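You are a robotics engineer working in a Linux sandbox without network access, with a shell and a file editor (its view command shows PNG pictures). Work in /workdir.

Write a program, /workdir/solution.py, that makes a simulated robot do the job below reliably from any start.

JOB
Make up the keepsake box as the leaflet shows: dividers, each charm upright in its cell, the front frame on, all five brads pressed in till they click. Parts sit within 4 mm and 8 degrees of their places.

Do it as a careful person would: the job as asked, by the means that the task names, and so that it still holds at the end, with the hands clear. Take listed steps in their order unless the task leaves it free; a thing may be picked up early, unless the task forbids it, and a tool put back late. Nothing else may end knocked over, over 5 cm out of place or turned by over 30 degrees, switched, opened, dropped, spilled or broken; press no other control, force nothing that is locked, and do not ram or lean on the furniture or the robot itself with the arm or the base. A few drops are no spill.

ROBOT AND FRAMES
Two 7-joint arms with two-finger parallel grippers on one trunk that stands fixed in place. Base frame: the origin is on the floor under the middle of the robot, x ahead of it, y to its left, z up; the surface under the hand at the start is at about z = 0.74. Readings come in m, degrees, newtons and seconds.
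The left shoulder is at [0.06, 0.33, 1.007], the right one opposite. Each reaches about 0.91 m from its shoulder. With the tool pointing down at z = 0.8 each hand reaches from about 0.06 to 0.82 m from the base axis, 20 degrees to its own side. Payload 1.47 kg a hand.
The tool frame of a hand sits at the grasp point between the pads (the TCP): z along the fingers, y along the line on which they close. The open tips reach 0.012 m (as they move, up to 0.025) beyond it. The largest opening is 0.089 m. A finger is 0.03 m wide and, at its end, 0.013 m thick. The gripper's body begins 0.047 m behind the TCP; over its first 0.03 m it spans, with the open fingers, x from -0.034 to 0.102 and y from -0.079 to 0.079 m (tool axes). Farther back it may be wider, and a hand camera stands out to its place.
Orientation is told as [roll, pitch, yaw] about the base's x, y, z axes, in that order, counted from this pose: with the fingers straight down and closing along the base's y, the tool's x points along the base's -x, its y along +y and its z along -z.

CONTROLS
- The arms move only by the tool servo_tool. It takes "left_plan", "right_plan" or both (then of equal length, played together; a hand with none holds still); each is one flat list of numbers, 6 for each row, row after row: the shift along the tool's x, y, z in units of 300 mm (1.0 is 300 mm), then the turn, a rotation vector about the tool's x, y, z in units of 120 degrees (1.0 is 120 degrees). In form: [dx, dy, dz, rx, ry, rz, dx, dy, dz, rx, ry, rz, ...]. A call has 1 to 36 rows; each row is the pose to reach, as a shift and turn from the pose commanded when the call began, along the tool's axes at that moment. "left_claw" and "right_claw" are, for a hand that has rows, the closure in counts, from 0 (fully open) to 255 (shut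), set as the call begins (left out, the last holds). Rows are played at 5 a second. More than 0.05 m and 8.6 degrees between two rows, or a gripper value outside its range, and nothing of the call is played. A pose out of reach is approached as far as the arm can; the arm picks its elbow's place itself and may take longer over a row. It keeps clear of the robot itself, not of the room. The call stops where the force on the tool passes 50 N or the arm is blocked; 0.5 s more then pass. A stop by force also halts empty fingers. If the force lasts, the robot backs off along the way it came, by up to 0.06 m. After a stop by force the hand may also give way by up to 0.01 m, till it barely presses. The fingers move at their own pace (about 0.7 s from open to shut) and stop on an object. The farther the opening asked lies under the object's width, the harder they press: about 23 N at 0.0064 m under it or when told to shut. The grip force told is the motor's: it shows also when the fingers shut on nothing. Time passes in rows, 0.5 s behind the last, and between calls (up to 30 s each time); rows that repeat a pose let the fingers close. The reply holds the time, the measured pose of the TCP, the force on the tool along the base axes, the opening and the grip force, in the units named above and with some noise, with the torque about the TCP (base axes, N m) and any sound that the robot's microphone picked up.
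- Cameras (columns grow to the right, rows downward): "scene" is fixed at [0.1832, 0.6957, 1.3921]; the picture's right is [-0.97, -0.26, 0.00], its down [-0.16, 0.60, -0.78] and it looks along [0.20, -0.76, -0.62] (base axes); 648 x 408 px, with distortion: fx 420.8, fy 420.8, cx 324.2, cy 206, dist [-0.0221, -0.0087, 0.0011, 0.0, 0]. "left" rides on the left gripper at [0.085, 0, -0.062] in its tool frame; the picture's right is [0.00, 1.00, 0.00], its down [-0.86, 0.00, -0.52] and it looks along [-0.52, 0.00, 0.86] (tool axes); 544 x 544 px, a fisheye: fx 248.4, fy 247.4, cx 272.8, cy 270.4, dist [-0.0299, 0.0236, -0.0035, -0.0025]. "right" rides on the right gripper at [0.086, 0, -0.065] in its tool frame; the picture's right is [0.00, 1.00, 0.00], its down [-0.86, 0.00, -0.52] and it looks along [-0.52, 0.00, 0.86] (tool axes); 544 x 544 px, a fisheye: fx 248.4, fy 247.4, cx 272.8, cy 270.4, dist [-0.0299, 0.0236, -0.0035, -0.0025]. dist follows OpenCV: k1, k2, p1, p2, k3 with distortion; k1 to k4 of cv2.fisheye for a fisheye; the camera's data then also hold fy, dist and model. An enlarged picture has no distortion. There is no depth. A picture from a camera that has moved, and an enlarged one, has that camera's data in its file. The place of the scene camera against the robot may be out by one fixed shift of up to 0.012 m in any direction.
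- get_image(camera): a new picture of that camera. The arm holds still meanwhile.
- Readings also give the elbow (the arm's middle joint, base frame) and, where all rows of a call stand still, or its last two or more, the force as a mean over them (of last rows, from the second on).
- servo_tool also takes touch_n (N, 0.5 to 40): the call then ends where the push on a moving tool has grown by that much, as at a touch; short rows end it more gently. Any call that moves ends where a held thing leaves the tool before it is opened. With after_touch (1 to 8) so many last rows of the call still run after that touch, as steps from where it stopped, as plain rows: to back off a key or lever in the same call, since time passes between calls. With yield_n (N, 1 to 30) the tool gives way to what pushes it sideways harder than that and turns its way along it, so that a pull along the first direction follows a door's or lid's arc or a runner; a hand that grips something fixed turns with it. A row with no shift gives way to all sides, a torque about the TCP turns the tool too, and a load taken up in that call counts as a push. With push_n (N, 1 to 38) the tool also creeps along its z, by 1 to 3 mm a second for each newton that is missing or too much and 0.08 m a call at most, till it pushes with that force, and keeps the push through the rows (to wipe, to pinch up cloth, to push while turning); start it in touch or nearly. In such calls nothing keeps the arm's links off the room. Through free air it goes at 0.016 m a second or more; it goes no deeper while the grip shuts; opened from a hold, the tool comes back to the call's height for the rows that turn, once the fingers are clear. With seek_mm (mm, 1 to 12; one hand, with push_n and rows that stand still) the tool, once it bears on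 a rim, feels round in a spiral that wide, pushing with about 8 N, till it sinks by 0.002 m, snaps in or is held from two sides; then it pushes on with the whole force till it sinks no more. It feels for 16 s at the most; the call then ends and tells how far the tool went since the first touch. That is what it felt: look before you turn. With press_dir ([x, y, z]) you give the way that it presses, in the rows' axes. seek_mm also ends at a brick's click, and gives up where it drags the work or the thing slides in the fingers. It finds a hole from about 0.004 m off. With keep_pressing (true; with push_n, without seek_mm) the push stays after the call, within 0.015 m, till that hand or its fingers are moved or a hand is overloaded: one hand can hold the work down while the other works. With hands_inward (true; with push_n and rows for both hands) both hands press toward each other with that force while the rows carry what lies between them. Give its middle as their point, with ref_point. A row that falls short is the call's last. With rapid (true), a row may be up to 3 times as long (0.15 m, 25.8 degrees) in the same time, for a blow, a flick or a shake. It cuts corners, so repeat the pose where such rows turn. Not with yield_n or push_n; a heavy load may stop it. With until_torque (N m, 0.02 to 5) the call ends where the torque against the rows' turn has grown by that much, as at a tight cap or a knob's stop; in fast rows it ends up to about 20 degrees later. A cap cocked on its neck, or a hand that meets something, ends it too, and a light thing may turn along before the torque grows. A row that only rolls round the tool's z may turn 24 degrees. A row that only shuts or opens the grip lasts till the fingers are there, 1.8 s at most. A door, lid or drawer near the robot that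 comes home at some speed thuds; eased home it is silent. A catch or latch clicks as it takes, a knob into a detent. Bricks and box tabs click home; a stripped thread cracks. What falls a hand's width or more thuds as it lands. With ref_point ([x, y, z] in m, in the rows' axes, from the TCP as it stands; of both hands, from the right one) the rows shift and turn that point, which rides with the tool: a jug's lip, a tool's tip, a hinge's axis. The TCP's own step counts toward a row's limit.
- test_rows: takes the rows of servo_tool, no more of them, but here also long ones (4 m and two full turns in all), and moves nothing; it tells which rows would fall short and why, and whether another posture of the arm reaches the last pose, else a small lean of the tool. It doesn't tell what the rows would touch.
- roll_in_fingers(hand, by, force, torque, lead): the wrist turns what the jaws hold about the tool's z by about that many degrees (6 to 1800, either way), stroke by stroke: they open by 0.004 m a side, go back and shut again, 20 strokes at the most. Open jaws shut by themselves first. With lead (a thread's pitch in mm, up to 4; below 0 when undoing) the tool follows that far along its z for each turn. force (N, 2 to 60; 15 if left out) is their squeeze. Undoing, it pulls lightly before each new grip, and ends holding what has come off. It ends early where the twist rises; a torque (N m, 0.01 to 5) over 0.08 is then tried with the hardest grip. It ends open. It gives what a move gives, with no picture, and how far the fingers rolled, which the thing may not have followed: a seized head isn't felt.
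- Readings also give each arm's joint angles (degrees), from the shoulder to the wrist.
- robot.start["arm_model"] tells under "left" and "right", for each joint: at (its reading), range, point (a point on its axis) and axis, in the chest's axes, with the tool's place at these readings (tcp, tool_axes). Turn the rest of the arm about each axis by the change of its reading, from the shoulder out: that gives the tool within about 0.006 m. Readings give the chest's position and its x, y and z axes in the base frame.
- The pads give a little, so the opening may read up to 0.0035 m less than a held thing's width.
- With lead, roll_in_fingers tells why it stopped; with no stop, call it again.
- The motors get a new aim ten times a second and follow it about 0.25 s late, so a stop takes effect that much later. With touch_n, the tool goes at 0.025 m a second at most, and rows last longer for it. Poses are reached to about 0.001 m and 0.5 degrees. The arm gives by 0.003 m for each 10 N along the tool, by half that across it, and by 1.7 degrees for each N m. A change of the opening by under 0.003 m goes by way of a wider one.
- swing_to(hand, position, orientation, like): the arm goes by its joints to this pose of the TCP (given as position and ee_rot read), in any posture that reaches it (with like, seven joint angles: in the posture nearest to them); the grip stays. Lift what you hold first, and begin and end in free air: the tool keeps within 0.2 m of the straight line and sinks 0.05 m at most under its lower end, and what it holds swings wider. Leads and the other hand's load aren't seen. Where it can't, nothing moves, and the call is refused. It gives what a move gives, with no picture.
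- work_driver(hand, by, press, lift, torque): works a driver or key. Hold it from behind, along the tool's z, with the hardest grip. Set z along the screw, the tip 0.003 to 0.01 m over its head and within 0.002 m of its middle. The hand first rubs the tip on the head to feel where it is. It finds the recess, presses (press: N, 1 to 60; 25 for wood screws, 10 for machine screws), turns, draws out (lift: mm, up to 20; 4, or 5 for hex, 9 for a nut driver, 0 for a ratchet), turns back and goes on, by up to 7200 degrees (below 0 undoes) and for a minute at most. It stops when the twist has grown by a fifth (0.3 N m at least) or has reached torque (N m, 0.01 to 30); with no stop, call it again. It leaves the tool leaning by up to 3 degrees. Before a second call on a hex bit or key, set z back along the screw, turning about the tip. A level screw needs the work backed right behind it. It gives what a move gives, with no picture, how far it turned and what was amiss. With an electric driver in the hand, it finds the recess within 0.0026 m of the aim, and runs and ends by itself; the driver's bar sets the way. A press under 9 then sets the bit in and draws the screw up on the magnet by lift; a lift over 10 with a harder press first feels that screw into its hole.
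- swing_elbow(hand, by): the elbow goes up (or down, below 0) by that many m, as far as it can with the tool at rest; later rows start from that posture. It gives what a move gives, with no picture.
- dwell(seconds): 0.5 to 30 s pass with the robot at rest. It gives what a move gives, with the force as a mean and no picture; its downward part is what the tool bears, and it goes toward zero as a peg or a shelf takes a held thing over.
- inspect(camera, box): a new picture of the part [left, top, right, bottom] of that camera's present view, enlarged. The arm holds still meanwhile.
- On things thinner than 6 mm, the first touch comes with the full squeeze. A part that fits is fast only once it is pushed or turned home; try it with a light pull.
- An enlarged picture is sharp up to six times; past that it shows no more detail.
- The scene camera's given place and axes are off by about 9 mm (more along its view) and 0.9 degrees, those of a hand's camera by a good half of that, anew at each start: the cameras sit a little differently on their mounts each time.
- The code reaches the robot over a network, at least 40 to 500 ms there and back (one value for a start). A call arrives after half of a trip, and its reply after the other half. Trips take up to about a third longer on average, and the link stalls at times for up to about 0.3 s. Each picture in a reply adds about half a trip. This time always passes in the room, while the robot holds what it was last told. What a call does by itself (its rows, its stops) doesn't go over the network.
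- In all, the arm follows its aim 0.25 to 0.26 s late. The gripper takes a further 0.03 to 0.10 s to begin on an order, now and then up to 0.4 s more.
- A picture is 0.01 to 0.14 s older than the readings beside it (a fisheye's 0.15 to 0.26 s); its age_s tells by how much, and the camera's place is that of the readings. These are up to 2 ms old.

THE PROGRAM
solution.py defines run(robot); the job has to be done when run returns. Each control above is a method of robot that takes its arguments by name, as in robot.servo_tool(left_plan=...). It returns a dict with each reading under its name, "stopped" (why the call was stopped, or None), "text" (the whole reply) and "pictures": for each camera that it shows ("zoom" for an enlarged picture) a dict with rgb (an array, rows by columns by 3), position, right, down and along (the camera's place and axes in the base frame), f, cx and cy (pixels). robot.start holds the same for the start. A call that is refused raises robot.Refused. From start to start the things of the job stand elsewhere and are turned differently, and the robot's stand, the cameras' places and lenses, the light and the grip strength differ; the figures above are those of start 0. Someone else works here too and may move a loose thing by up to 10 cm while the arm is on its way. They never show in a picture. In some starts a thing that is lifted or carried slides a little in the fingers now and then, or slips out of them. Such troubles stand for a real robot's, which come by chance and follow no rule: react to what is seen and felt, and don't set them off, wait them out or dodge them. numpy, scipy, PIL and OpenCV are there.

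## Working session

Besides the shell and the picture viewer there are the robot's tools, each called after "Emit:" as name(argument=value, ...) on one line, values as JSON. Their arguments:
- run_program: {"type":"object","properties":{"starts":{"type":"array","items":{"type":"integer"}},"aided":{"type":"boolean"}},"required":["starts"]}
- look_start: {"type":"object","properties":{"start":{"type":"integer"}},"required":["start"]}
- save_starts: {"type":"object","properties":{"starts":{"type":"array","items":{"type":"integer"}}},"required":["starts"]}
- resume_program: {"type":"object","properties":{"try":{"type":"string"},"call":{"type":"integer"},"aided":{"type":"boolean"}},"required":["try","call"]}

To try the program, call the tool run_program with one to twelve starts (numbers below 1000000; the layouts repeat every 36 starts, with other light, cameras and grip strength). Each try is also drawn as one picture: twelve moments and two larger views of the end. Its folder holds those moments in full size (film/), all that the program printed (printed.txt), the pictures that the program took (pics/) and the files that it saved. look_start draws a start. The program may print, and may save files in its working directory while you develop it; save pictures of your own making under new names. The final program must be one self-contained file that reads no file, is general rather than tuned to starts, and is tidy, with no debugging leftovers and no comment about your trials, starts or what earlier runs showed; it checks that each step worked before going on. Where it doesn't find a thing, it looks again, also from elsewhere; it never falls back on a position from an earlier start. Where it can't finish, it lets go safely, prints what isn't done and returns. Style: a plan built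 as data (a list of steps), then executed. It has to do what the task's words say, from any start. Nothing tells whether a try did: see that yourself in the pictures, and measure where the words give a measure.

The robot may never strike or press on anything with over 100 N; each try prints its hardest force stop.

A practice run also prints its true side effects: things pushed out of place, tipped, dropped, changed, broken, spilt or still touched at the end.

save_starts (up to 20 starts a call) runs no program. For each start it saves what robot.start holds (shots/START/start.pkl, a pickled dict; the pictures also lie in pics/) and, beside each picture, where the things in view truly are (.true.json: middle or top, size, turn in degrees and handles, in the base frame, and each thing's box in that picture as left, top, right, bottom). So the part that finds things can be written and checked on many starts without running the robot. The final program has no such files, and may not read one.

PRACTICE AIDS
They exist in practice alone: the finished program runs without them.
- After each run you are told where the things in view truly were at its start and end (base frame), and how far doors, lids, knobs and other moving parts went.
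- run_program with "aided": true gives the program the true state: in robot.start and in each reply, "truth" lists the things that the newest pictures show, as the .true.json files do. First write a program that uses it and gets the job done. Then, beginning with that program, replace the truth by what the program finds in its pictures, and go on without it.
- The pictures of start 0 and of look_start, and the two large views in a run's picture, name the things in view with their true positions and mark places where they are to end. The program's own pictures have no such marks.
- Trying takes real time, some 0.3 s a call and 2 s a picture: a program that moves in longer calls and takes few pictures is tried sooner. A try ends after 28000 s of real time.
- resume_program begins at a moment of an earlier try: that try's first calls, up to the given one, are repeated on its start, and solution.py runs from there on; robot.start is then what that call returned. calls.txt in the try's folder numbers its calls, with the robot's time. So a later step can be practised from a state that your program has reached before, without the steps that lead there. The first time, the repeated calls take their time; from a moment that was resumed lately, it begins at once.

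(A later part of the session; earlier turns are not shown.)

Emit:
run_program(starts=[142,119,117,108,124,125,126,127,128,130,131,132])

```text
start 142: the program ran to its end; ended at 1027 s after 516 calls; force stops 0; side effects: none; picture: runs/028_start142/film.png
truly, at the start (base frame, m): long divider middle [0.449, -0.23, 0.756], turned -90.0 degrees; long divider middle [0.407, -0.23, 0.756], turned -90.0 degrees; short divider middle [0.449, 0.005, 0.756], turned -90.0 degrees; short divider middle [0.407, 0.005, 0.756], turned -90.0 degrees; blue snowflake mount middle [0.728, -0.394, 0.753], turned 114.0 degrees; yellow balloon mount middle [0.772, -0.302, 0.753], turned 9.0 degrees; green bird mount middle [0.607, -0.412, 0.753], turned 45.0 degrees; pink cat mount middle [0.651, -0.252, 0.762], turned -83.0 degrees; red heart mount middle [0.665, -0.155, 0.762], turned -89.0 degrees; cream birdcage mount middle [0.49, -0.405, 0.753], turned 150.0 degrees; teal key mount middle [0.514, -0.262, 0.762], turned 38.0 degrees; purple flower mount middle [0.59, -0.155, 0.762], turned -93.0 degrees; orange camera mount middle [0.505, -0.152, 0.762], turned -148.0 degrees; front frame middle [0.593, 0.248, 0.757], turned -90.0 degrees; brass brad middle [0.431, 0.34, 0.766], turned -90.0 degrees; brass brad middle [0.431, 0.293, 0.766], turned -90.0 degrees
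truly, at the end (base frame, m): long divider middle [0.613, 0.005, 0.761], turned -90.0 degrees; long divider middle [0.564, 0.005, 0.761], turned -90.0 degrees; short divider middle [0.588, 0.033, 0.761], turned 0.0 degrees; short divider middle [0.588, -0.023, 0.761], turned 180.0 degrees; blue snowflake mount middle [0.638, 0.063, 0.767], turned 90.0 degrees; yellow balloon mount middle [0.638, 0.005, 0.767], turned -90.0 degrees; green bird mount middle [0.638, -0.051, 0.767], turned -90.0 degrees; pink cat mount middle [0.589, 0.061, 0.767], turned -90.0 degrees; red heart mount middle [0.588, 0.005, 0.767], turned -90.0 degrees; cream birdcage mount middle [0.588, -0.051, 0.767], turned -90.0 degrees; teal key mount middle [0.538, 0.062, 0.767], turned -90.0 degrees; purple flower mount middle [0.538, 0.005, 0.767], turned 90.0 degrees; orange camera mount middle [0.538, -0.053, 0.767], turned -90.0 degrees; front frame middle [0.588, 0.005, 0.774], turned -90.0 degrees; brass brad middle [0.506, -0.089, 0.779], turned 30.0 degrees; brass brad middle [0.506, 0.099, 0.779], turned 30.0 degrees

start 119: the program ran to its end; ended at 3277 s after 1084 calls; force stops 0; side effects: none; picture: runs/028_start119/film.png
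truly, at the start (base frame, m): long divider middle [0.349, -0.33, 0.756], turned -90.0 degrees; long divider middle [0.307, -0.33, 0.756], turned -90.0 degrees; short divider middle [0.349, -0.095, 0.756], turned -90.0 degrees; short divider middle [0.307, -0.095, 0.756], turned -90.0 degrees; blue snowflake mount middle [0.694, -0.512, 0.753], turned 22.0 degrees; yellow balloon mount middle [0.411, -0.24, 0.762], turned 60.0 degrees; green bird mount middle [0.565, -0.336, 0.762], turned -86.0 degrees; pink cat mount middle [0.415, -0.417, 0.762], turned -93.0 degrees; red heart mount middle [0.392, -0.515, 0.753], turned 23.0 degrees; cream birdcage mount middle [0.629, -0.409, 0.758], turned -69.0 degrees; teal key mount middle [0.545, -0.523, 0.753], turned -74.0 degrees; purple flower mount middle [0.49, -0.255, 0.762], turned -93.0 degrees; orange camera mount middle [0.444, -0.333, 0.762], turned -71.0 degrees; front frame middle [0.493, 0.148, 0.757], turned -90.0 degrees; brass brad middle [0.324, 0.292, 0.755], turned -159.0 degrees; brass brad middle [0.331, 0.193, 0.766], turned -90.0 degrees
truly, at the end (base frame, m): long divider middle [0.514, -0.094, 0.761], turned -91.0 degrees; long divider middle [0.465, -0.093, 0.761], turned 89.0 degrees; short divider middle [0.489, -0.065, 0.761], turned -1.0 degrees; short divider middle [0.489, -0.122, 0.761], turned -1.0 degrees; blue snowflake mount middle [0.538, -0.037, 0.767], turned -90.0 degrees; yellow balloon mount middle [0.539, -0.095, 0.767], turned -91.0 degrees; green bird mount middle [0.537, -0.151, 0.767], turned -91.0 degrees; pink cat mount middle [0.49, -0.037, 0.767], turned -91.0 degrees; red heart mount middle [0.49, -0.093, 0.767], turned -91.0 degrees; cream birdcage mount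 middle [0.488, -0.151, 0.767], turned -91.0 degrees; teal key mount middle [0.44, -0.037, 0.767], turned -91.0 degrees; purple flower mount middle [0.439, -0.092, 0.767], turned 89.0 degrees; orange camera mount middle [0.441, -0.151, 0.767], turned -91.0 degrees; front frame middle [0.489, -0.094, 0.774], turned -90.0 degrees; brass brad middle [0.406, -0.187, 0.779], turned 35.0 degrees; brass brad middle [0.408, 0.001, 0.779], turned -150.0 degrees

start 117: the program ran to its end; ended at 1269 s after 561 calls; force stops 0; side effects: none; picture: runs/028_start117/film.png
truly, at the start (base frame, m): long divider middle [0.399, -0.23, 0.756], turned -90.0 degrees; long divider middle [0.357, -0.23, 0.756], turned -90.0 degrees; short divider middle [0.399, 0.005, 0.756], turned -90.0 degrees; short divider middle [0.357, 0.005, 0.756], turned -90.0 degrees; blue snowflake mount middle [0.715, -0.367, 0.753], turned 152.0 degrees; yellow balloon mount middle [0.465, -0.155, 0.762], turned -90.0 degrees; green bird mount middle [0.72, -0.242, 0.753], turned -93.0 degrees; pink cat mount middle [0.51, -0.27, 0.762], turned 49.0 degrees; red heart mount middle [0.607, -0.235, 0.762], turned 54.0 degrees; cream birdcage mount middle [0.377, -0.375, 0.758], turned -152.0 degrees; teal key mount middle [0.596, -0.329, 0.762], turned -41.0 degrees; purple flower mount middle [0.54, -0.155, 0.762], turned -93.0 degrees; orange camera mount middle [0.458, -0.434, 0.753], turned 72.0 degrees; front frame middle [0.543, 0.248, 0.757], turned -90.0 degrees; brass brad middle [0.381, 0.34, 0.766], turned -90.0 degrees; brass brad middle [0.381, 0.293, 0.766], turned -90.0 degrees
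truly, at the end (base frame, m): long divider middle [0.565, 0.006, 0.761], turned -89.0 degrees; long divider middle [0.516, 0.005, 0.761], turned 91.0 degrees; short divider middle [0.54, 0.034, 0.761], turned -179.0 degrees; short divider middle [0.541, -0.023, 0.761], turned -179.0 degrees; blue snowflake mount middle [0.588, 0.062, 0.767], turned 91.0 degrees; yellow balloon mount middle [0.59, 0.006, 0.767], turned -89.0 degrees; green bird mount middle [0.591, -0.052, 0.767], turned -89.0 degrees; pink cat mount middle [0.541, 0.063, 0.767], turned -89.0 degrees; red heart mount middle [0.542, 0.007, 0.767], turned -90.0 degrees; cream birdcage mount middle [0.542, -0.05, 0.767], turned -90.0 degrees; teal key mount middle [0.49, 0.062, 0.767], turned -89.0 degrees; purple flower mount middle [0.492, 0.005, 0.767], turned 90.0 degrees; orange camera mount middle [0.492, -0.053, 0.767], turned -90.0 degrees; front frame middle [0.54, 0.006, 0.774], turned -89.0 degrees; brass brad middle [0.459, -0.089, 0.779], turned -105.0 degrees; brass brad middle [0.458, 0.099, 0.779], turned -164.0 degrees

start 108: the program ran to its end; ended at 1491 s after 630 calls; force stops 0; side effects: none; picture: runs/028_start108/film.png
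truly, at the start (base frame, m): long divider middle [0.299, -0.23, 0.756], turned -90.0 degrees; long divider middle [0.257, -0.23, 0.756], turned -90.0 degrees; short divider middle [0.299, 0.005, 0.756], turned -90.0 degrees; short divider middle [0.257, 0.005, 0.756], turned -90.0 degrees; blue snowflake mount middle [0.657, -0.338, 0.753], turned -46.0 degrees; yellow balloon mount middle [0.365, -0.155, 0.762], turned -90.0 degrees; green bird mount middle [0.496, -0.438, 0.753], turned 26.0 degrees; pink cat mount middle [0.279, -0.363, 0.76], turned 101.0 degrees; red heart mount middle [0.583, -0.25, 0.758], turned 154.0 degrees; cream birdcage mount middle [0.447, -0.326, 0.762], turned -92.0 degrees; teal key mount middle [0.385, -0.431, 0.753], turned 43.0 degrees; purple flower mount middle [0.505, -0.142, 0.762], turned 170.0 degrees; orange camera mount middle [0.359, -0.234, 0.762], turned 76.0 degrees; front frame middle [0.443, 0.248, 0.757], turned -90.0 degrees; brass brad middle [0.281, 0.34, 0.766], turned -90.0 degrees; brass brad middle [0.281, 0.293, 0.766], turned -90.0 degrees
truly, at the end (base frame, m): long divider middle [0.465, 0.006, 0.761], turned -90.0 degrees; long divider middle [0.416, 0.006, 0.761], turned 90.0 degrees; short divider middle [0.44, 0.035, 0.761], turned 180.0 degrees; short divider middle [0.44, -0.022, 0.761], turned 180.0 degrees; blue snowflake mount middle [0.489, 0.062, 0.767], turned 89.0 degrees; yellow balloon mount middle [0.49, 0.007, 0.767], turned -91.0 degrees; green bird mount middle [0.488, -0.051, 0.767], turned -91.0 degrees; pink cat mount middle [0.44, 0.064, 0.767], turned -91.0 degrees; red heart mount middle [0.441, 0.007, 0.767], turned -91.0 degrees; cream birdcage mount middle [0.44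, -0.051, 0.767], turned -90.0 degrees; teal key mount middle [0.392, 0.063, 0.767], turned -90.0 degrees; purple flower mount middle [0.391, 0.006, 0.767], turned -91.0 degrees; orange camera mount middle [0.392, -0.052, 0.767], turned -90.0 degrees; front frame middle [0.44, 0.007, 0.774], turned -91.0 degrees; brass brad middle [0.357, -0.087, 0.779], turned -14.0 degrees; brass brad middle [0.359, 0.101, 0.779], turned -59.0 degrees

start 124: the program ran to its end; ended at 1107 s after 533 calls; force stops 0; side effects: none; picture: runs/028_start124/film.png
truly, at the start (base frame, m): long divider middle [0.499, -0.23, 0.756], turned -90.0 degrees; long divider middle [0.457, -0.23, 0.756], turned -90.0 degrees; short divider middle [0.499, 0.005, 0.756], turned -90.0 degrees; short divider middle [0.457, 0.005, 0.756], turned -90.0 degrees; blue snowflake mount middle [0.663, -0.264, 0.762], turned -39.0 degrees; yellow balloon mount middle [0.565, -0.155, 0.762], turned -90.0 degrees; green bird mount middle [0.647, -0.179, 0.762], turned -89.0 degrees; pink cat mount middle [0.566, -0.422, 0.753], turned -119.0 degrees; red heart mount middle [0.746, -0.141, 0.762], turned 107.0 degrees; cream birdcage mount middle [0.748, -0.354, 0.762], turned 168.0 degrees; teal key mount middle [0.664, -0.411, 0.753], turned -143.0 degrees; purple flower mount middle [0.485, -0.387, 0.753], turned 163.0 degrees; orange camera mount middle [0.832, -0.268, 0.753], turned 23.0 degrees; front frame middle [0.643, 0.248, 0.757], turned -90.0 degrees; brass brad middle [0.493, 0.357, 0.765], turned 140.0 degrees; brass brad middle [0.481, 0.293, 0.766], turned -90.0 degrees
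truly, at the end (base frame, m): long divider middle [0.664, 0.006, 0.761], turned -91.0 degrees; long divider middle [0.615, 0.007, 0.761], turned -91.0 degrees; short divider middle [0.64, 0.035, 0.761], turned -1.0 degrees; short divider middle [0.639, -0.022, 0.761], turned 179.0 degrees; blue snowflake mount middle [0.69, 0.063, 0.767], turned -91.0 degrees; yellow balloon mount middle [0.689, 0.006, 0.767], turned -90.0 degrees; green bird mount middle [0.689, -0.051, 0.767], turned -90.0 degrees; pink cat mount middle [0.64, 0.062, 0.767], turned -90.0 degrees; red heart mount middle [0.639, 0.007, 0.767], turned -90.0 degrees; cream birdcage mount middle [0.639, -0.05, 0.767], turned -91.0 degrees; teal key mount middle [0.59, 0.064, 0.767], turned -91.0 degrees; purple flower mount middle [0.591, 0.007, 0.767], turned -90.0 degrees; orange camera mount middle [0.59, -0.051, 0.767], turned -90.0 degrees; front frame middle [0.64, 0.007, 0.774], turned -90.0 degrees; brass brad middle [0.557, -0.087, 0.779], turned -52.0 degrees; brass brad middle [0.559, 0.101, 0.779], turned 75.0 degrees

start 125: the program ran to its end; ended at 1116 s after 514 calls; force stops 0; side effects: none; picture: runs/028_start125/film.png
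truly, at the start (base frame, m): long divider middle [0.349, -0.23, 0.756], turned -90.0 degrees; long divider middle [0.307, -0.23, 0.756], turned -90.0 degrees; short divider middle [0.349, 0.005, 0.756], turned -90.0 degrees; short divider middle [0.307, 0.005, 0.756], turned -90.0 degrees; blue snowflake mount middle [0.57, -0.422, 0.753], turned -149.0 degrees; yellow balloon mount middle [0.612, -0.288, 0.761], turned -28.0 degrees; green bird mount middle [0.699, -0.308, 0.753], turned -138.0 degrees; pink cat mount middle [0.415, -0.317, 0.762], turned -93.0 degrees; red heart mount middle [0.499, -0.163, 0.762], turned -47.0 degrees; cream birdcage mount middle [0.364, -0.421, 0.753], turned 57.0 degrees; teal key mount middle [0.491, -0.424, 0.753], turned -1.0 degrees; purple flower mount middle [0.43, -0.218, 0.762], turned 97.0 degrees; orange camera mount middle [0.496, -0.294, 0.762], turned -93.0 degrees; front frame middle [0.493, 0.248, 0.757], turned -90.0 degrees; brass brad middle [0.331, 0.34, 0.766], turned -90.0 degrees; brass brad middle [0.331, 0.293, 0.766], turned -90.0 degrees
truly, at the end (base frame, m): long divider middle [0.515, 0.006, 0.761], turned -89.0 degrees; long divider middle [0.466, 0.005, 0.761], turned -89.0 degrees; short divider middle [0.49, 0.034, 0.761], turned -179.0 degrees; short divider middle [0.491, -0.022, 0.761], turned -179.0 degrees; blue snowflake mount middle [0.539, 0.064, 0.767], turned 91.0 degrees; yellow balloon mount middle [0.539, 0.006, 0.767], turned -89.0 degrees; green bird mount middle [0.541, -0.051, 0.767], turned -89.0 degrees; pink cat mount middle [0.491, 0.063, 0.767], turned -89.0 degrees; red heart mount middle [0.492, 0.005, 0.767], turned -89.0 degrees; cream birdcage mount middle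 [0.492, -0.051, 0.767], turned -89.0 degrees; teal key mount middle [0.439, 0.063, 0.767], turned -89.0 degrees; purple flower mount middle [0.44, 0.006, 0.767], turned -89.0 degrees; orange camera mount middle [0.443, -0.053, 0.767], turned -89.0 degrees; front frame middle [0.491, 0.005, 0.774], turned -89.0 degrees; brass brad middle [0.41, -0.089, 0.779], turned 106.0 degrees; brass brad middle [0.407, 0.099, 0.779], turned -104.0 degrees

start 126: the program ran to its end; ended at 1209 s after 586 calls; force stops 0; side effects: none; picture: runs/028_start126/film.png
truly, at the start (base frame, m): long divider middle [0.449, -0.28, 0.756], turned -90.0 degrees; long divider middle [0.407, -0.28, 0.756], turned -90.0 degrees; short divider middle [0.449, -0.045, 0.756], turned -90.0 degrees; short divider middle [0.407, -0.045, 0.756], turned -90.0 degrees; blue snowflake mount middle [0.412, -0.455, 0.753], turned 171.0 degrees; yellow balloon mount middle [0.533, -0.458, 0.753], turned 167.0 degrees; green bird mount middle [0.596, -0.23, 0.762], turned -101.0 degrees; pink cat mount middle [0.567, -0.365, 0.762], turned 92.0 degrees; red heart mount middle [0.715, -0.45, 0.753], turned -126.0 degrees; cream birdcage mount middle [0.513, -0.258, 0.762], turned 0.0 degrees; teal key mount middle [0.665, -0.367, 0.762], turned -88.0 degrees; purple flower mount middle [0.678, -0.208, 0.762], turned 90.0 degrees; orange camera mount middle [0.733, -0.342, 0.758], turned 32.0 degrees; front frame middle [0.593, 0.198, 0.757], turned -90.0 degrees; brass brad middle [0.431, 0.29, 0.766], turned -90.0 degrees; brass brad middle [0.482, 0.247, 0.764], turned 177.0 degrees
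truly, at the end (base frame, m): long divider middle [0.617, -0.046, 0.761], turned -90.0 degrees; long divider middle [0.568, -0.046, 0.761], turned -90.0 degrees; short divider middle [0.592, -0.017, 0.761], turned -180.0 degrees; short divider middle [0.592, -0.075, 0.761], turned 0.0 degrees; blue snowflake mount middle [0.641, 0.011, 0.767], turned -90.0 degrees; yellow balloon mount middle [0.641, -0.045, 0.767], turned -90.0 degrees; green bird mount middle [0.642, -0.103, 0.767], turned -90.0 degrees; pink cat mount middle [0.592, 0.01, 0.767], turned -90.0 degrees; red heart mount middle [0.592, -0.045, 0.767], turned -90.0 degrees; cream birdcage mount middle [0.592, -0.104, 0.767], turned -90.0 degrees; teal key mount middle [0.544, 0.011, 0.767], turned -90.0 degrees; purple flower mount middle [0.544, -0.047, 0.767], turned -90.0 degrees; orange camera mount middle [0.544, -0.104, 0.767], turned -90.0 degrees; front frame middle [0.592, -0.046, 0.774], turned -90.0 degrees; brass brad middle [0.51, 0.048, 0.779], turned 30.0 degrees; brass brad middle [0.51, -0.14, 0.779], turned 93.0 degrees

start 127: the program ran to its end; ended at 1202 s after 532 calls; force stops 0; side effects: none; picture: runs/028_start127/film.png
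truly, at the start (base frame, m): long divider middle [0.349, -0.23, 0.756], turned -90.0 degrees; long divider middle [0.307, -0.23, 0.756], turned -90.0 degrees; short divider middle [0.349, 0.005, 0.756], turned -90.0 degrees; short divider middle [0.307, 0.005, 0.756], turned -90.0 degrees; blue snowflake mount middle [0.525, -0.435, 0.753], turned -4.0 degrees; yellow balloon mount middle [0.626, -0.299, 0.758], turned -90.0 degrees; green bird mount middle [0.32, -0.371, 0.758], turned -95.0 degrees; pink cat mount middle [0.394, -0.37, 0.759], turned -27.0 degrees; red heart mount middle [0.593, -0.148, 0.762], turned 65.0 degrees; cream birdcage mount middle [0.424, -0.148, 0.762], turned -125.0 degrees; teal key mount middle [0.52, -0.148, 0.762], turned 11.0 degrees; purple flower mount middle [0.407, -0.245, 0.762], turned -175.0 degrees; orange camera mount middle [0.547, -0.264, 0.762], turned 5.0 degrees; front frame middle [0.493, 0.248, 0.757], turned -90.0 degrees; brass brad middle [0.331, 0.34, 0.766], turned -90.0 degrees; brass brad middle [0.331, 0.293, 0.766], turned -90.0 degrees
truly, at the end (base frame, m): long divider middle [0.518, 0.007, 0.761], turned 90.0 degrees; long divider middle [0.469, 0.007, 0.761], turned -90.0 degrees; short divider middle [0.493, 0.036, 0.761], turned 180.0 degrees; short divider middle [0.493, -0.021, 0.761], turned 180.0 degrees; blue snowflake mount middle [0.542, 0.063, 0.767], turned -90.0 degrees; yellow balloon mount middle [0.543, 0.007, 0.767], turned -91.0 degrees; green bird mount middle [0.542, -0.05, 0.767], turned -91.0 degrees; pink cat mount middle [0.494, 0.065, 0.767], turned -90.0 degrees; red heart mount middle [0.495, 0.007, 0.767], turned -90.0 degrees; cream birdcage mount middle [0.493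, -0.049, 0.767], turned -91.0 degrees; teal key mount middle [0.444, 0.064, 0.767], turned -90.0 degrees; purple flower mount middle [0.444, 0.007, 0.767], turned -90.0 degrees; orange camera mount middle [0.443, -0.051, 0.767], turned -90.0 degrees; front frame middle [0.494, 0.008, 0.774], turned -90.0 degrees; brass brad middle [0.411, -0.086, 0.779], turned -163.0 degrees; brass brad middle [0.412, 0.102, 0.779], turned 135.0 degrees

start 128: the program ran to its end; ended at 1112 s after 500 calls; force stops 0; side effects: none; picture: runs/028_start128/film.png
truly, at the start (base frame, m): long divider middle [0.349, -0.28, 0.756], turned -90.0 degrees; long divider middle [0.307, -0.28, 0.756], turned -90.0 degrees; short divider middle [0.349, -0.045, 0.756], turned -90.0 degrees; short divider middle [0.307, -0.045, 0.756], turned -90.0 degrees; blue snowflake mount middle [0.654, -0.301, 0.753], turned 8.0 degrees; yellow balloon mount middle [0.415, -0.205, 0.762], turned -90.0 degrees; green bird mount middle [0.501, -0.417, 0.759], turned -121.0 degrees; pink cat mount middle [0.524, -0.504, 0.753], turned -120.0 degrees; red heart mount middle [0.572, -0.309, 0.762], turned -68.0 degrees; cream birdcage mount middle [0.379, -0.468, 0.753], turned -74.0 degrees; teal key mount middle [0.733, -0.352, 0.753], turned 68.0 degrees; purple flower mount middle [0.572, -0.222, 0.762], turned 97.0 degrees; orange camera mount middle [0.464, -0.287, 0.762], turned 42.0 degrees; front frame middle [0.493, 0.198, 0.757], turned -90.0 degrees; brass brad middle [0.331, 0.29, 0.766], turned -90.0 degrees; brass brad middle [0.331, 0.243, 0.766], turned -90.0 degrees
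truly, at the end (base frame, m): long divider middle [0.513, -0.043, 0.761], turned -90.0 degrees; long divider middle [0.464, -0.043, 0.761], turned -90.0 degrees; short divider middle [0.488, -0.015, 0.761], turned -180.0 degrees; short divider middle [0.488, -0.072, 0.761], turned 180.0 degrees; blue snowflake mount middle [0.536, 0.013, 0.767], turned -90.0 degrees; yellow balloon mount middle [0.538, -0.042, 0.767], turned -90.0 degrees; green bird mount middle [0.538, -0.1, 0.767], turned -90.0 degrees; pink cat mount middle [0.489, 0.013, 0.767], turned -90.0 degrees; red heart mount middle [0.489, -0.043, 0.767], turned -90.0 degrees; cream birdcage mount middle [0.488, -0.1, 0.767], turned -90.0 degrees; teal key mount middle [0.438, 0.015, 0.767], turned -89.0 degrees; purple flower mount middle [0.439, -0.043, 0.767], turned -90.0 degrees; orange camera mount middle [0.439, -0.1, 0.767], turned -90.0 degrees; front frame middle [0.488, -0.044, 0.774], turned -90.0 degrees; brass brad middle [0.406, -0.137, 0.779], turned 107.0 degrees; brass brad middle [0.406, 0.051, 0.779], turned 47.0 degrees

start 130: the program ran to its end; ended at 1084 s after 551 calls; force stops 0; side effects: none; picture: runs/028_start130/film.png
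truly, at the start (base frame, m): long divider middle [0.349, -0.23, 0.756], turned -90.0 degrees; long divider middle [0.307, -0.23, 0.756], turned -90.0 degrees; short divider middle [0.349, 0.005, 0.756], turned -90.0 degrees; short divider middle [0.307, 0.005, 0.756], turned -90.0 degrees; blue snowflake mount middle [0.346, -0.371, 0.759], turned -79.0 degrees; yellow balloon mount middle [0.41, -0.245, 0.762], turned -120.0 degrees; green bird mount middle [0.417, -0.43, 0.753], turned 165.0 degrees; pink cat mount middle [0.55, -0.441, 0.753], turned 137.0 degrees; red heart mount middle [0.562, -0.213, 0.762], turned 26.0 degrees; cream birdcage mount middle [0.689, -0.286, 0.753], turned 145.0 degrees; teal key mount middle [0.397, -0.147, 0.762], turned -37.0 degrees; purple flower mount middle [0.49, -0.155, 0.762], turned -93.0 degrees; orange camera mount middle [0.465, -0.326, 0.762], turned -96.0 degrees; front frame middle [0.493, 0.248, 0.757], turned -90.0 degrees; brass brad middle [0.331, 0.34, 0.766], turned -90.0 degrees; brass brad middle [0.331, 0.293, 0.766], turned -90.0 degrees
truly, at the end (base frame, m): long divider middle [0.514, 0.005, 0.761], turned -90.0 degrees; long divider middle [0.465, 0.005, 0.761], turned -90.0 degrees; short divider middle [0.489, 0.034, 0.761], turned 180.0 degrees; short divider middle [0.489, -0.023, 0.761], turned 180.0 degrees; blue snowflake mount middle [0.538, 0.062, 0.767], turned -90.0 degrees; yellow balloon mount middle [0.538, 0.006, 0.767], turned -90.0 degrees; green bird mount middle [0.538, -0.052, 0.767], turned -90.0 degrees; pink cat mount middle [0.49, 0.062, 0.767], turned -90.0 degrees; red heart mount middle [0.488, 0.005, 0.767], turned -90.0 degrees; cream birdcage mount middle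 [0.488, -0.051, 0.767], turned -90.0 degrees; teal key mount middle [0.442, 0.063, 0.767], turned -91.0 degrees; purple flower mount middle [0.439, 0.006, 0.767], turned 90.0 degrees; orange camera mount middle [0.441, -0.052, 0.767], turned -89.0 degrees; front frame middle [0.489, 0.005, 0.774], turned -90.0 degrees; brass brad middle [0.407, -0.088, 0.779], turned 117.0 degrees; brass brad middle [0.408, 0.1, 0.779], turned -150.0 degrees

start 131: the program ran to its end; ended at 1050 s after 516 calls; force stops 0; side effects: none; picture: runs/028_start131/film.png
truly, at the start (base frame, m): long divider middle [0.399, -0.23, 0.756], turned -90.0 degrees; long divider middle [0.357, -0.23, 0.756], turned -90.0 degrees; short divider middle [0.399, 0.005, 0.756], turned -90.0 degrees; short divider middle [0.357, 0.005, 0.756], turned -90.0 degrees; blue snowflake mount middle [0.51, -0.239, 0.762], turned -101.0 degrees; yellow balloon mount middle [0.465, -0.155, 0.762], turned -90.0 degrees; green bird mount middle [0.5, -0.441, 0.753], turned -66.0 degrees; pink cat mount middle [0.473, -0.361, 0.76], turned 71.0 degrees; red heart mount middle [0.723, -0.255, 0.753], turned -151.0 degrees; cream birdcage mount middle [0.596, -0.245, 0.762], turned 29.0 degrees; teal key mount middle [0.618, -0.451, 0.753], turned 174.0 degrees; purple flower mount middle [0.627, -0.164, 0.762], turned 26.0 degrees; orange camera mount middle [0.721, -0.334, 0.753], turned 6.0 degrees; front frame middle [0.543, 0.248, 0.757], turned -90.0 degrees; brass brad middle [0.381, 0.34, 0.766], turned -90.0 degrees; brass brad middle [0.381, 0.293, 0.766], turned -90.0 degrees
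truly, at the end (base frame, m): long divider middle [0.562, 0.004, 0.761], turned -90.0 degrees; long divider middle [0.513, 0.004, 0.761], turned 89.0 degrees; short divider middle [0.537, 0.033, 0.761], turned 179.0 degrees; short divider middle [0.537, -0.025, 0.761], turned -1.0 degrees; blue snowflake mount middle [0.586, 0.061, 0.767], turned 90.0 degrees; yellow balloon mount middle [0.587, 0.004, 0.767], turned -91.0 degrees; green bird mount middle [0.587, -0.053, 0.767], turned -91.0 degrees; pink cat mount middle [0.538, 0.06, 0.767], turned -90.0 degrees; red heart mount middle [0.537, 0.003, 0.767], turned -90.0 degrees; cream birdcage mount middle [0.537, -0.054, 0.767], turned -90.0 degrees; teal key mount middle [0.488, 0.061, 0.767], turned -91.0 degrees; purple flower mount middle [0.488, 0.005, 0.767], turned 90.0 degrees; orange camera mount middle [0.486, -0.053, 0.767], turned -90.0 degrees; front frame middle [0.537, 0.004, 0.774], turned -91.0 degrees; brass brad middle [0.454, -0.089, 0.779], turned 44.0 degrees; brass brad middle [0.456, 0.099, 0.779], turned 118.0 degrees

start 132: the program ran to its end; ended at 1370 s after 562 calls; force stops 0; side effects: none; picture: runs/028_start132/film.png
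truly, at the start (base frame, m): long divider middle [0.449, -0.23, 0.756], turned -90.0 degrees; long divider middle [0.407, -0.23, 0.756], turned -90.0 degrees; short divider middle [0.449, 0.005, 0.756], turned -90.0 degrees; short divider middle [0.407, 0.005, 0.756], turned -90.0 degrees; blue snowflake mount middle [0.717, -0.455, 0.753], turned 167.0 degrees; yellow balloon mount middle [0.611, -0.419, 0.753], turned 8.0 degrees; green bird mount middle [0.766, -0.254, 0.753], turned -9.0 degrees; pink cat mount middle [0.479, -0.404, 0.753], turned 14.0 degrees; red heart mount middle [0.665, -0.155, 0.762], turned -89.0 degrees; cream birdcage mount middle [0.495, -0.194, 0.762], turned -11.0 degrees; teal key mount middle [0.727, -0.334, 0.758], turned 62.0 degrees; purple flower mount middle [0.582, -0.298, 0.762], turned -173.0 degrees; orange camera mount middle [0.594, -0.183, 0.762], turned -139.0 degrees; front frame middle [0.593, 0.248, 0.757], turned -90.0 degrees; brass brad middle [0.446, 0.35, 0.766], turned 15.0 degrees; brass brad middle [0.431, 0.293, 0.766], turned -90.0 degrees
truly, at the end (base frame, m): long divider middle [0.613, 0.004, 0.761], turned -90.0 degrees; long divider middle [0.565, 0.004, 0.761], turned -90.0 degrees; short divider middle [0.589, 0.033, 0.761], turned 0.0 degrees; short divider middle [0.589, -0.024, 0.761], turned 180.0 degrees; blue snowflake mount middle [0.638, 0.062, 0.767], turned -90.0 degrees; yellow balloon mount middle [0.639, 0.004, 0.767], turned -90.0 degrees; green bird mount middle [0.637, -0.053, 0.767], turned -90.0 degrees; pink cat mount middle [0.589, 0.062, 0.767], turned -90.0 degrees; red heart mount middle [0.589, 0.004, 0.767], turned -90.0 degrees; cream birdcage mount middle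 [0.59, -0.053, 0.767], turned -90.0 degrees; teal key mount middle [0.54, 0.061, 0.767], turned -90.0 degrees; purple flower mount middle [0.54, 0.004, 0.767], turned 90.0 degrees; orange camera mount middle [0.541, -0.054, 0.767], turned -90.0 degrees; front frame middle [0.589, 0.005, 0.774], turned -90.0 degrees; brass brad middle [0.507, -0.089, 0.779], turned 166.0 degrees; brass brad middle [0.507, 0.099, 0.779], turned -119.0 degrees
```

```bash
cd /workdir; for d in runs/028_start*; do echo $d snaps $(grep -c snap $d/log.txt) pops $(grep -c "pop" $d/log.txt); grep '!!\| drag \|hand_over' $d/log.txt | cut -c1-170; done
```

```text
runs/028_start108 snaps 5 pops 0
 405.6 c171  !!PRINT far long divider: the long divider slipped out of the fingers
 598.8 c216   hand_over 
 630.0 c235  !!PRINT far long divider: the right hand did not get to where it was sent
1490.8 c630  !!END cpu 505 pictures 197 done 26/26
runs/028_start117 snaps 5 pops 0
 743.7 c332  !!PRINT heart charm: the fingers met something on their way to the heart charm
 765.6 c344  !!PRINT heart charm: the fingers met something on their way to the heart charm
1268.5 c561  !!END cpu 345 pictures 176 done 26/26
runs/028_start119 snaps 5 pops 0
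 582.6 c203  !!PRINT left short divider: the short divider slipped out of the fingers
 644.5 c228  !!PRINT left short divider: the fingers did not close on the short divider
 657.4 c234   drag 
 733.6 c259   drag 
 830.6 c284   hand_over 
 961.3 c331   drag 
1031.0 c355   drag 
1106.5 c379   drag 
1132.5 c387  !!PRINT right short divider: the short divider has not come to its place
1182.4 c411  !!PRINT right short divider: the fingers did not close on the short divider
1212.5 c425  !!PRINT right short divider: the fingers did not close on the short divider
1240.4 c431   drag 
1506.3 c537  !!PRINT cat charm: the cat charm slipped out of the fingers
2009.7 c676  !!PRINT key charm: the key charm slipped out of the fingers
2100.8 c697   hand_over 
2132.6 c711  !!PRINT key charm: the left hand did not get hold of the key charm
2674.5 c909  !!PRINT near right brad: the brass brad slipped out of the fingers
2810.4 c949  !!PRINT near right brad: the brass brad slipped out of the fingers
3150.9 c1049 !!PRINT near right brad: the brass brad has not come to its place
3276.4 c1084 !!END cpu 1346 pictures 309 done 26/26
runs/028_start124 snaps 5 pops 0
1107.1 c533  !!END cpu 339 pictures 168 done 26/26
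runs/028_start125 snaps 5 pops 0
1115.9 c514  !!END cpu 310 pictures 160 done 26/26
runs/028_start126 snaps 5 pops 0
 505.2 c263  !!PRINT bird charm: the fingers did not close on the bird charm
 744.6 c386  !!PRINT camera charm: the camera charm slipped out of the fingers
1208.9 c586  !!END cpu 355 pictures 177 done 26/26
runs/028_start127 snaps 5 pops 0
 387.3 c182  !!PRINT left short divider: the short divider slipped out of the fingers
1201.4 c532  !!END cpu 285 pictures 165 done 26/26
runs/028_start128 snaps 5 pops 0
1111.9 c500  !!END cpu 295 pictures 158 done 26/26
runs/028_start130 snaps 5 pops 0
 669.4 c345  !!PRINT birdcage charm: the birdcage charm slipped out of the fingers
1084.2 c551  !!END cpu 316 pictures 172 done 26/26
runs/028_start131 snaps 5 pops 0
 408.6 c206  !!PRINT right short divider: the short divider does not sit right
1050.2 c516  !!END cpu 308 pictures 163 done 26/26
runs/028_start132 snaps 5 pops 0
1370.2 c561  !!END cpu 317 pictures 171 done 26/26
runs/028_start142 snaps 5 pops 0
1027.4 c516  !!END cpu 265 pictures 159 done 26/26
```

```bash
cd /workdir; python3 - <<'E'
import glob,pickle,cv2,numpy as np
ims=[]
for d in sorted(glob.glob('runs/028_start*')):
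    f=sorted(glob.glob(d+'/v*.pkl'))
    best=None
    for g in f[::-1][:14]:
        x=pickle.load(open(g,'rb'))
        if x['picture']['f']<900 and x['picture'].get('model')!='fisheye': best=x;break
    x=best or pickle.load(open(f[-1],'rb'))
    im=cv2.imdecode(x['jpg'],1)[::-1,::-1,::-1].copy(); im=cv2.resize(im,(400,400),interpolation=cv2.INTER_AREA); cv2.putText(im,d[-3:],(4,22),0,0.7,(0,0,255),2); ims.append(im)
cv2.imwrite('view/a.png',np.vstack([np.hstack(ims[i:i+4]) for i in range(0,12,4)]))
E
```

```text
(no output)
```

View /workdir/view/a.png

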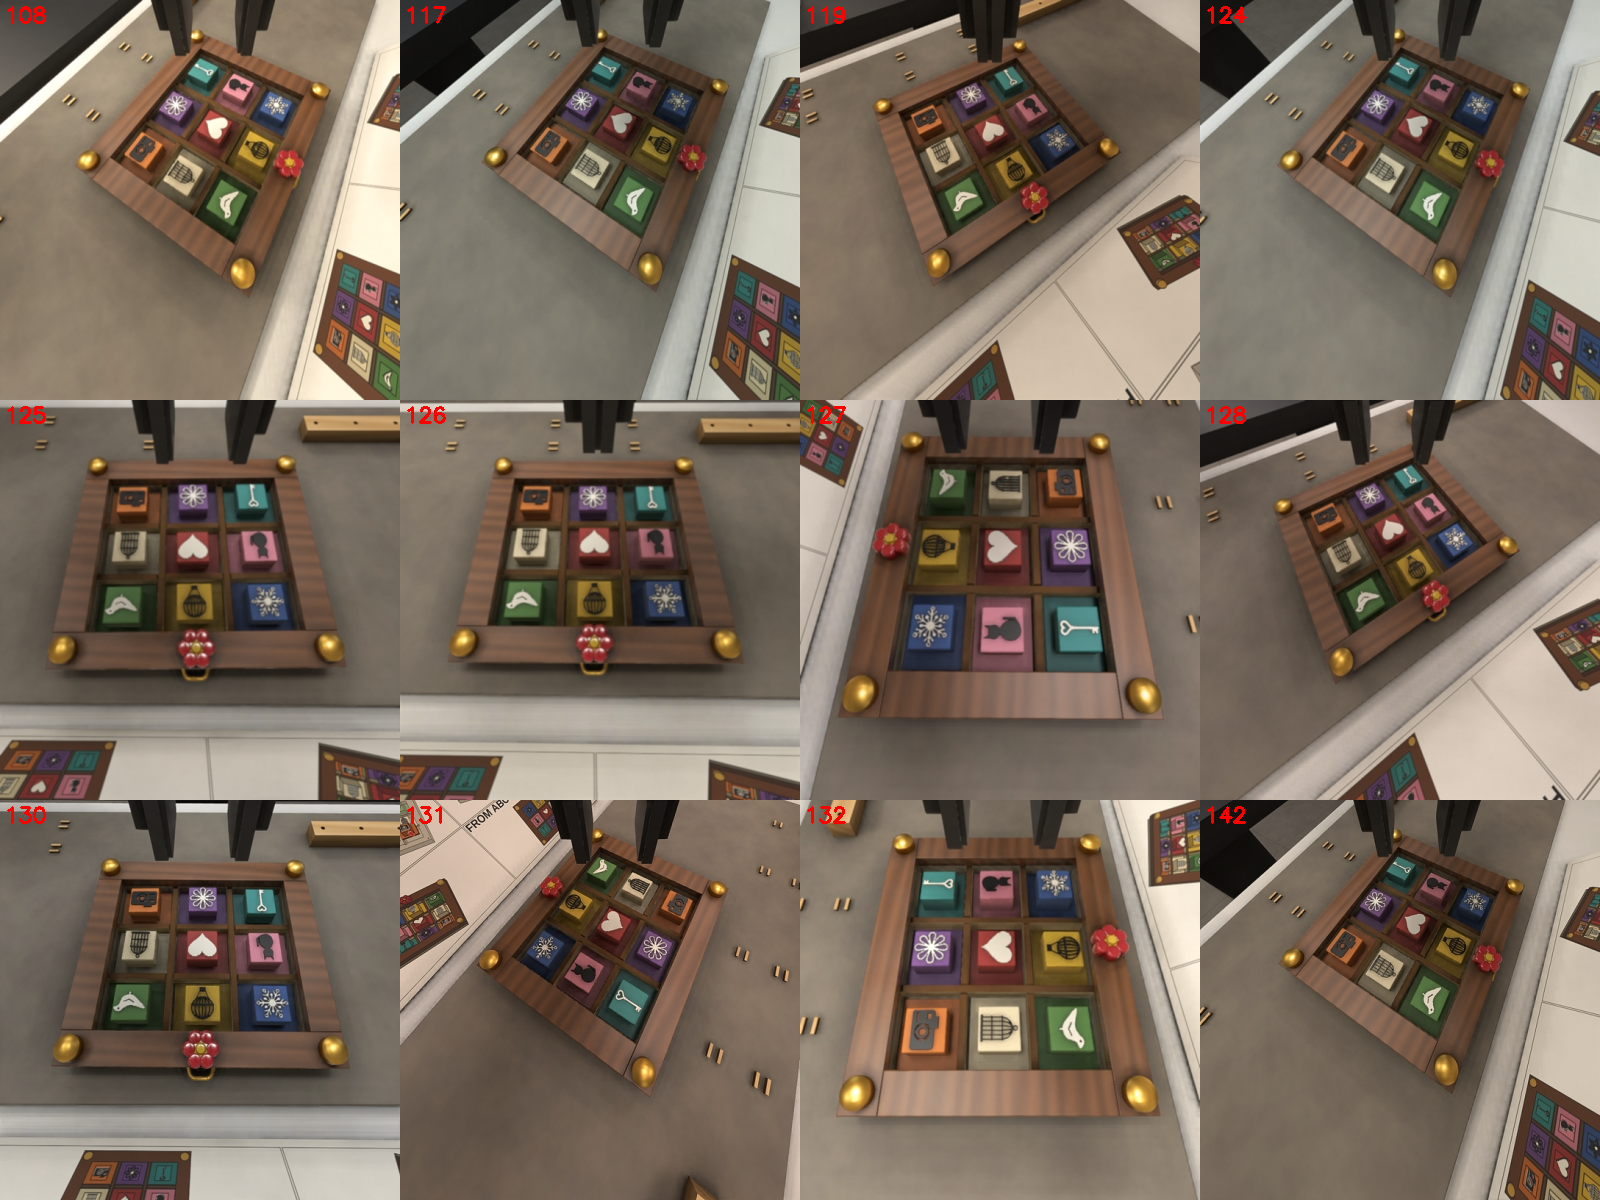

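```bash
cd /workdir; cat dev/lg2.sh; echo; dev/lg2.sh 028_start117 322 362 | cut -c1-200; echo; dev/lg2.sh 028_start131 180 232 | cut -c1-200; echo;  dev/lg2.sh 028_start108 205 262 | cut -c1-200
```

```text
#!/bin/bash
# lg2.sh RUN from_call to_call
awk -v a="$2" -v b="$3" '{c=substr($2,2)+0} c>=a&&c<=b' /workdir/runs/$1/log.txt | sed -e 's/q \[\([0-9.]*\),.*, \([0-9.]*\)\] moved/q [\1 .. ] moved/' -e 's/servo_tool //' -e 's/ cpu [0-9.]*//' -e 's/ (right hand)//; s/ (left hand)//' -e "s/'touch_n': /t/; s/'push_n': /p/; s/'seek_mm': /s/" -e 's/^ *\([0-9]*\)\.[0-9] \(c[0-9]*\) */\2 /' | grep -v -E '=fit_holes|=box_in_place v[0-9]* True|let_go|free_hands|=release_pose|set_down|put_aside' | cut -c1-140

c324 hoverfit v112 q 0.94 (64.6 -239.1 0.1 h143.0 l0.2)
c325 > r {t4.0} tool (62.4 -240.0 40.8 h142.9 l0.1) w 36.0 F [-0.1, -0.1, 0.3]  []
c332 =fit heart charm v[113, 114] q 0.88 (64.9 -238.9 0.2 h143.0 l0.2)
c332 !!PRINT heart charm: the fingers met something on their way to the heart charm
c332 install #### heart charm
c332 =next_move right cost 2.6 w 28 slant 0->0 final True goal (0.0 0.0 5.0 h0.0 l0.0) tip [ 0.   0.  16.5]
c332 pick heart charm (64.9 -238.9 0.2 h143.0 l0.2)
c336 hoverfit v115 q 0.93 (64.8 -239.2 0.3 h143.0 l0.1)
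c337 > r {t4.0} tool (66.0 -241.8 41.4 h-126.7 l0.2) w 36.0 F [0.2, -0.2, 0.4]  []
c344 =fit heart charm v[116, 117] q 0.87 (65.1 -239.4 0.2 h143.0 l0.1)
c344 !!PRINT heart charm: the fingers met something on their way to the heart charm
c344 install #### heart charm
c344 =next_move right cost 2.9 w 28 slant 10->10 final True goal (0.0 0.0 5.0 h0.0 l0.0) tip [ 0.7814  0.     17.9316]
c344 pick heart charm (65.1 -239.4 0.2 h143.0 l0.1)
c348 hoverfit v118 q 0.89 (65.2 -239.1 0.3 h142.9 l0.1)
c349 > r {t4.0} tool (61.9 -236.5 41.9 h-37.1 l10.1) w 36.0 F [-0.3, 0.4, -0.3]  []
c351 =pick True w 28.2
c355 hold v120 q [0.84] moved [-0.8  0.2  0.6] [-0.2  1.2  0.3]
c355 move_box (0.2 0.5 0.0 h-0.0 l0.0)
c356 > r {t4.0} tool (5.8 0.2 73.4 h-180.0 l11.3) w 28.2 F [0.6, 0.9, -0.1]  []
c357 > r {t4.0} tool (5.6 1.0 47.6 h-180.0 l11.3) w 28.2 F [0.9, -0.1, -0.1]  []
c360 move_box (-0.0 0.2 0.0 h-0.1 l0.0)
c361 homefit heart charm v122 q 0.87 (0.5 0.7 5.0 h0.2 l0.0)
c361 install #### birdcage charm
c361 =next_move right cost 2.7 w 28 slant 9->0 final True goal (0.0 -57.0 5.0 h0.0 l0.0) tip [ 0.   0.  16.5]
c361 pick birdcage charm (-166.0 -375.6 -3.0 h-61.7 l9.3)

c183 =fit short divider v[71, 72] q 0.87 (0.3 29.4 7.9 h-0.3 l0.0)
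c183 install #### right short divider
c183 =next_move right cost 1.7 w 5 slant 0->0 final True goal (-0.0 -28.5 5.0 h0.0 l0.0) tip [0.  0.  3.5]
c183 pick short divider (-181.4 0.5 0.0 h90.0 l0.0)
c187 hoverfit v73 q 0.93 (-181.0 0.2 -0.0 h90.0 l0.1)
c188 > r {t4.0} tool (-181.2 0.7 29.0 h89.6 l0.4) w 14.1 F [0.5, 1.4, 0.4]  []
c190 =pick True w 4.8
c195 hold v75 q [0.92] moved [-0.   0.   0.1] [0.2 0.  0.2]
c195 move_box (-0.0 -0.1 0.0 h0.0 l0.0)
c196 > r {t4.0} tool (-0.3 -27.6 59.9 h-0.1 l0.6) w 4.8 F [0.7, -0.6, 0.0]  []
c197 > r {t4.0} tool (0.6 -29.4 34.1 h-0.2 l0.8) w 4.8 F [0.2, 0.0, 1.4]  []
c200 move_box (0.1 0.2 0.0 h-0.1 l0.0)
c206 =fit short divider v[77, 78] q 0.88 (0.3 -28.5 8.1 h-0.1 l0.0)
c206 !!PRINT right short divider: the short divider does not sit right
c206 install #### right short divider
c206 =next_move right cost 2.0 w 5 slant 10->10 final True goal (-0.0 -28.5 5.0 h-180.0 l0.0) tip [-0.6946  0.      5.0608]
c206 pick short divider (0.3 -28.5 8.1 h-0.1 l0.0)
c210 hoverfit v79 q 0.85 (0.3 -29.1 8.1 h-0.0 l0.1)
c211 > r {t4.0} tool (4.0 -29.5 37.4 h179.8 l10.1) w 14.1 F [0.4, 0.5, 0.2]  []
c213 =pick True w 4.9
c218 hold v81 q [0.82] moved [0.1 0.2 0.1] [ 0.4 -0.5 -0.2]
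c219 > r {t4.0} tool (-3.4 -28.6 60.9 h-0.2 l10.0) w 4.9 F [0.3, 1.2, -0.2]  []
c220 > r {t4.0} tool (-3.3 -29.1 50.1 h-0.3 l9.4) w 5.0 F [-0.2, 0.4, -0.4] row 8: TOUCH []
c221 > r {t4.0} tool (-3.0 -28.9 37.8 h-0.3 l9.9) w 5.1 F [0.1, -0.5, 1.3] row 9: TOUCH []
c224 move_box (0.7 -0.1 0.0 h-0.0 l0.0)
c230 =fit short divider v[83, 84] q 0.88 (-0.1 -28.2 6.8 h-0.3 l0.0)
c230 install #### snowflake charm
c230 =next_move right cost 2.7 w 28 slant 0->0 final True goal (49.0 57.0 5.0 h-180.0 l0.0) tip [ 0.  0. 18.]
c230 pick snowflake charm (-28.2 -244.5 0.0 h-11.2 l0.0)

c209 =fit long divider v[85, 86] q 0.89 (-26.3 -109.9 21.5 h169.9 l86.9)
c209 =next_move left cost 7.7 PASS w 14 slant 13->45 final False goal (-96.5 3.5 71.8 h-135.0 l45.0) tip [  2.5  -55.36   7.  ]
c209 pick long divider (-26.3 -109.9 21.5 h169.9 l86.9)
c213 hoverfit v87 q 0.95 (-26.0 -110.1 21.4 h169.9 l86.9)
c214 > l {t4.0} tool (-34.1 -60.6 56.6 h92.3 l13.0) w 21.8 F [-0.2, -0.2, 0.1]  []
c216 =pick True w 13.7
c216 hand_over 
c220 hold v89 q [0.84] moved [-0.3  0.2 -0.1] [ 0.1 -0.  -0.1]
c225 hoverfit v91 q 0.80 (-97.6 6.1 72.2 h-135.1 l45.2)
c226 > r {t4.0} tool (-110.1 -12.1 93.0 h138.8 l46.2) w 17.7 F [-0.5, -0.9, 0.6]  []
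c232 > r {} tool (-5.0 67.9 91.0 h124.0 l35.1) w 5.4 F [0.3, -0.2, 0.0]  ['right hand out of reach, approached as far as the arm can: row 5 
c234 > r {} tool (-1.2 61.3 91.7 h121.4 l33.8) w 5.4 F [-0.7, 0.2, -0.8]  ['right hand out of reach, approached as far as the arm can: row 1
c235 !!PRINT far long divider: the right hand did not get to where it was sent
c238 hold v92 q [0.87] moved [-0.   0.1  0.6] [ 0.2 -0.5  0.5]
c239 > r {t4.0} tool (33.2 -241.0 30.6 h135.2 l9.5) w 4.9 F [1.1, 0.3, 2.0]  []
c247 =fit long divider v[93, 94] q 0.88 (30.6 -238.5 0.9 h-135.0 l0.0)
c247 install #### far long divider
c247 =next_move right cost 2.0 w 5 slant 10->10 final True goal (24.5 0.0 5.0 h-180.0 l0.0) tip [-0.     -0.6946  5.0608]
c247 pick long divider (30.6 -238.5 0.9 h-135.0 l0.0)
c251 hoverfit v95 q 0.89 (30.6 -238.7 0.9 h-135.0 l0.0)
c252 > r {t4.0} tool (32.6 -241.3 30.3 h135.0 l10.1) w 14.1 F [0.3, 0.3, -0.4]  []
c254 =pick True w 4.8
c258 hold v97 q [0.76 .. ] moved [-0.1 -0.   1.2] [-0.  -0.2  0. ]
c258 move_box (0.1 -0.2 0.0 h-0.1 l0.0)
c259 > r {t4.0} tool (24.7 -3.4 61.8 h90.2 l10.1) w 4.8 F [-0.4, 0.0, -0.5]  []
c260 > r {t4.0} tool (24.4 -3.5 35.8 h90.2 l9.8) w 4.8 F [-0.1, 0.2, 0.9]  []
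```

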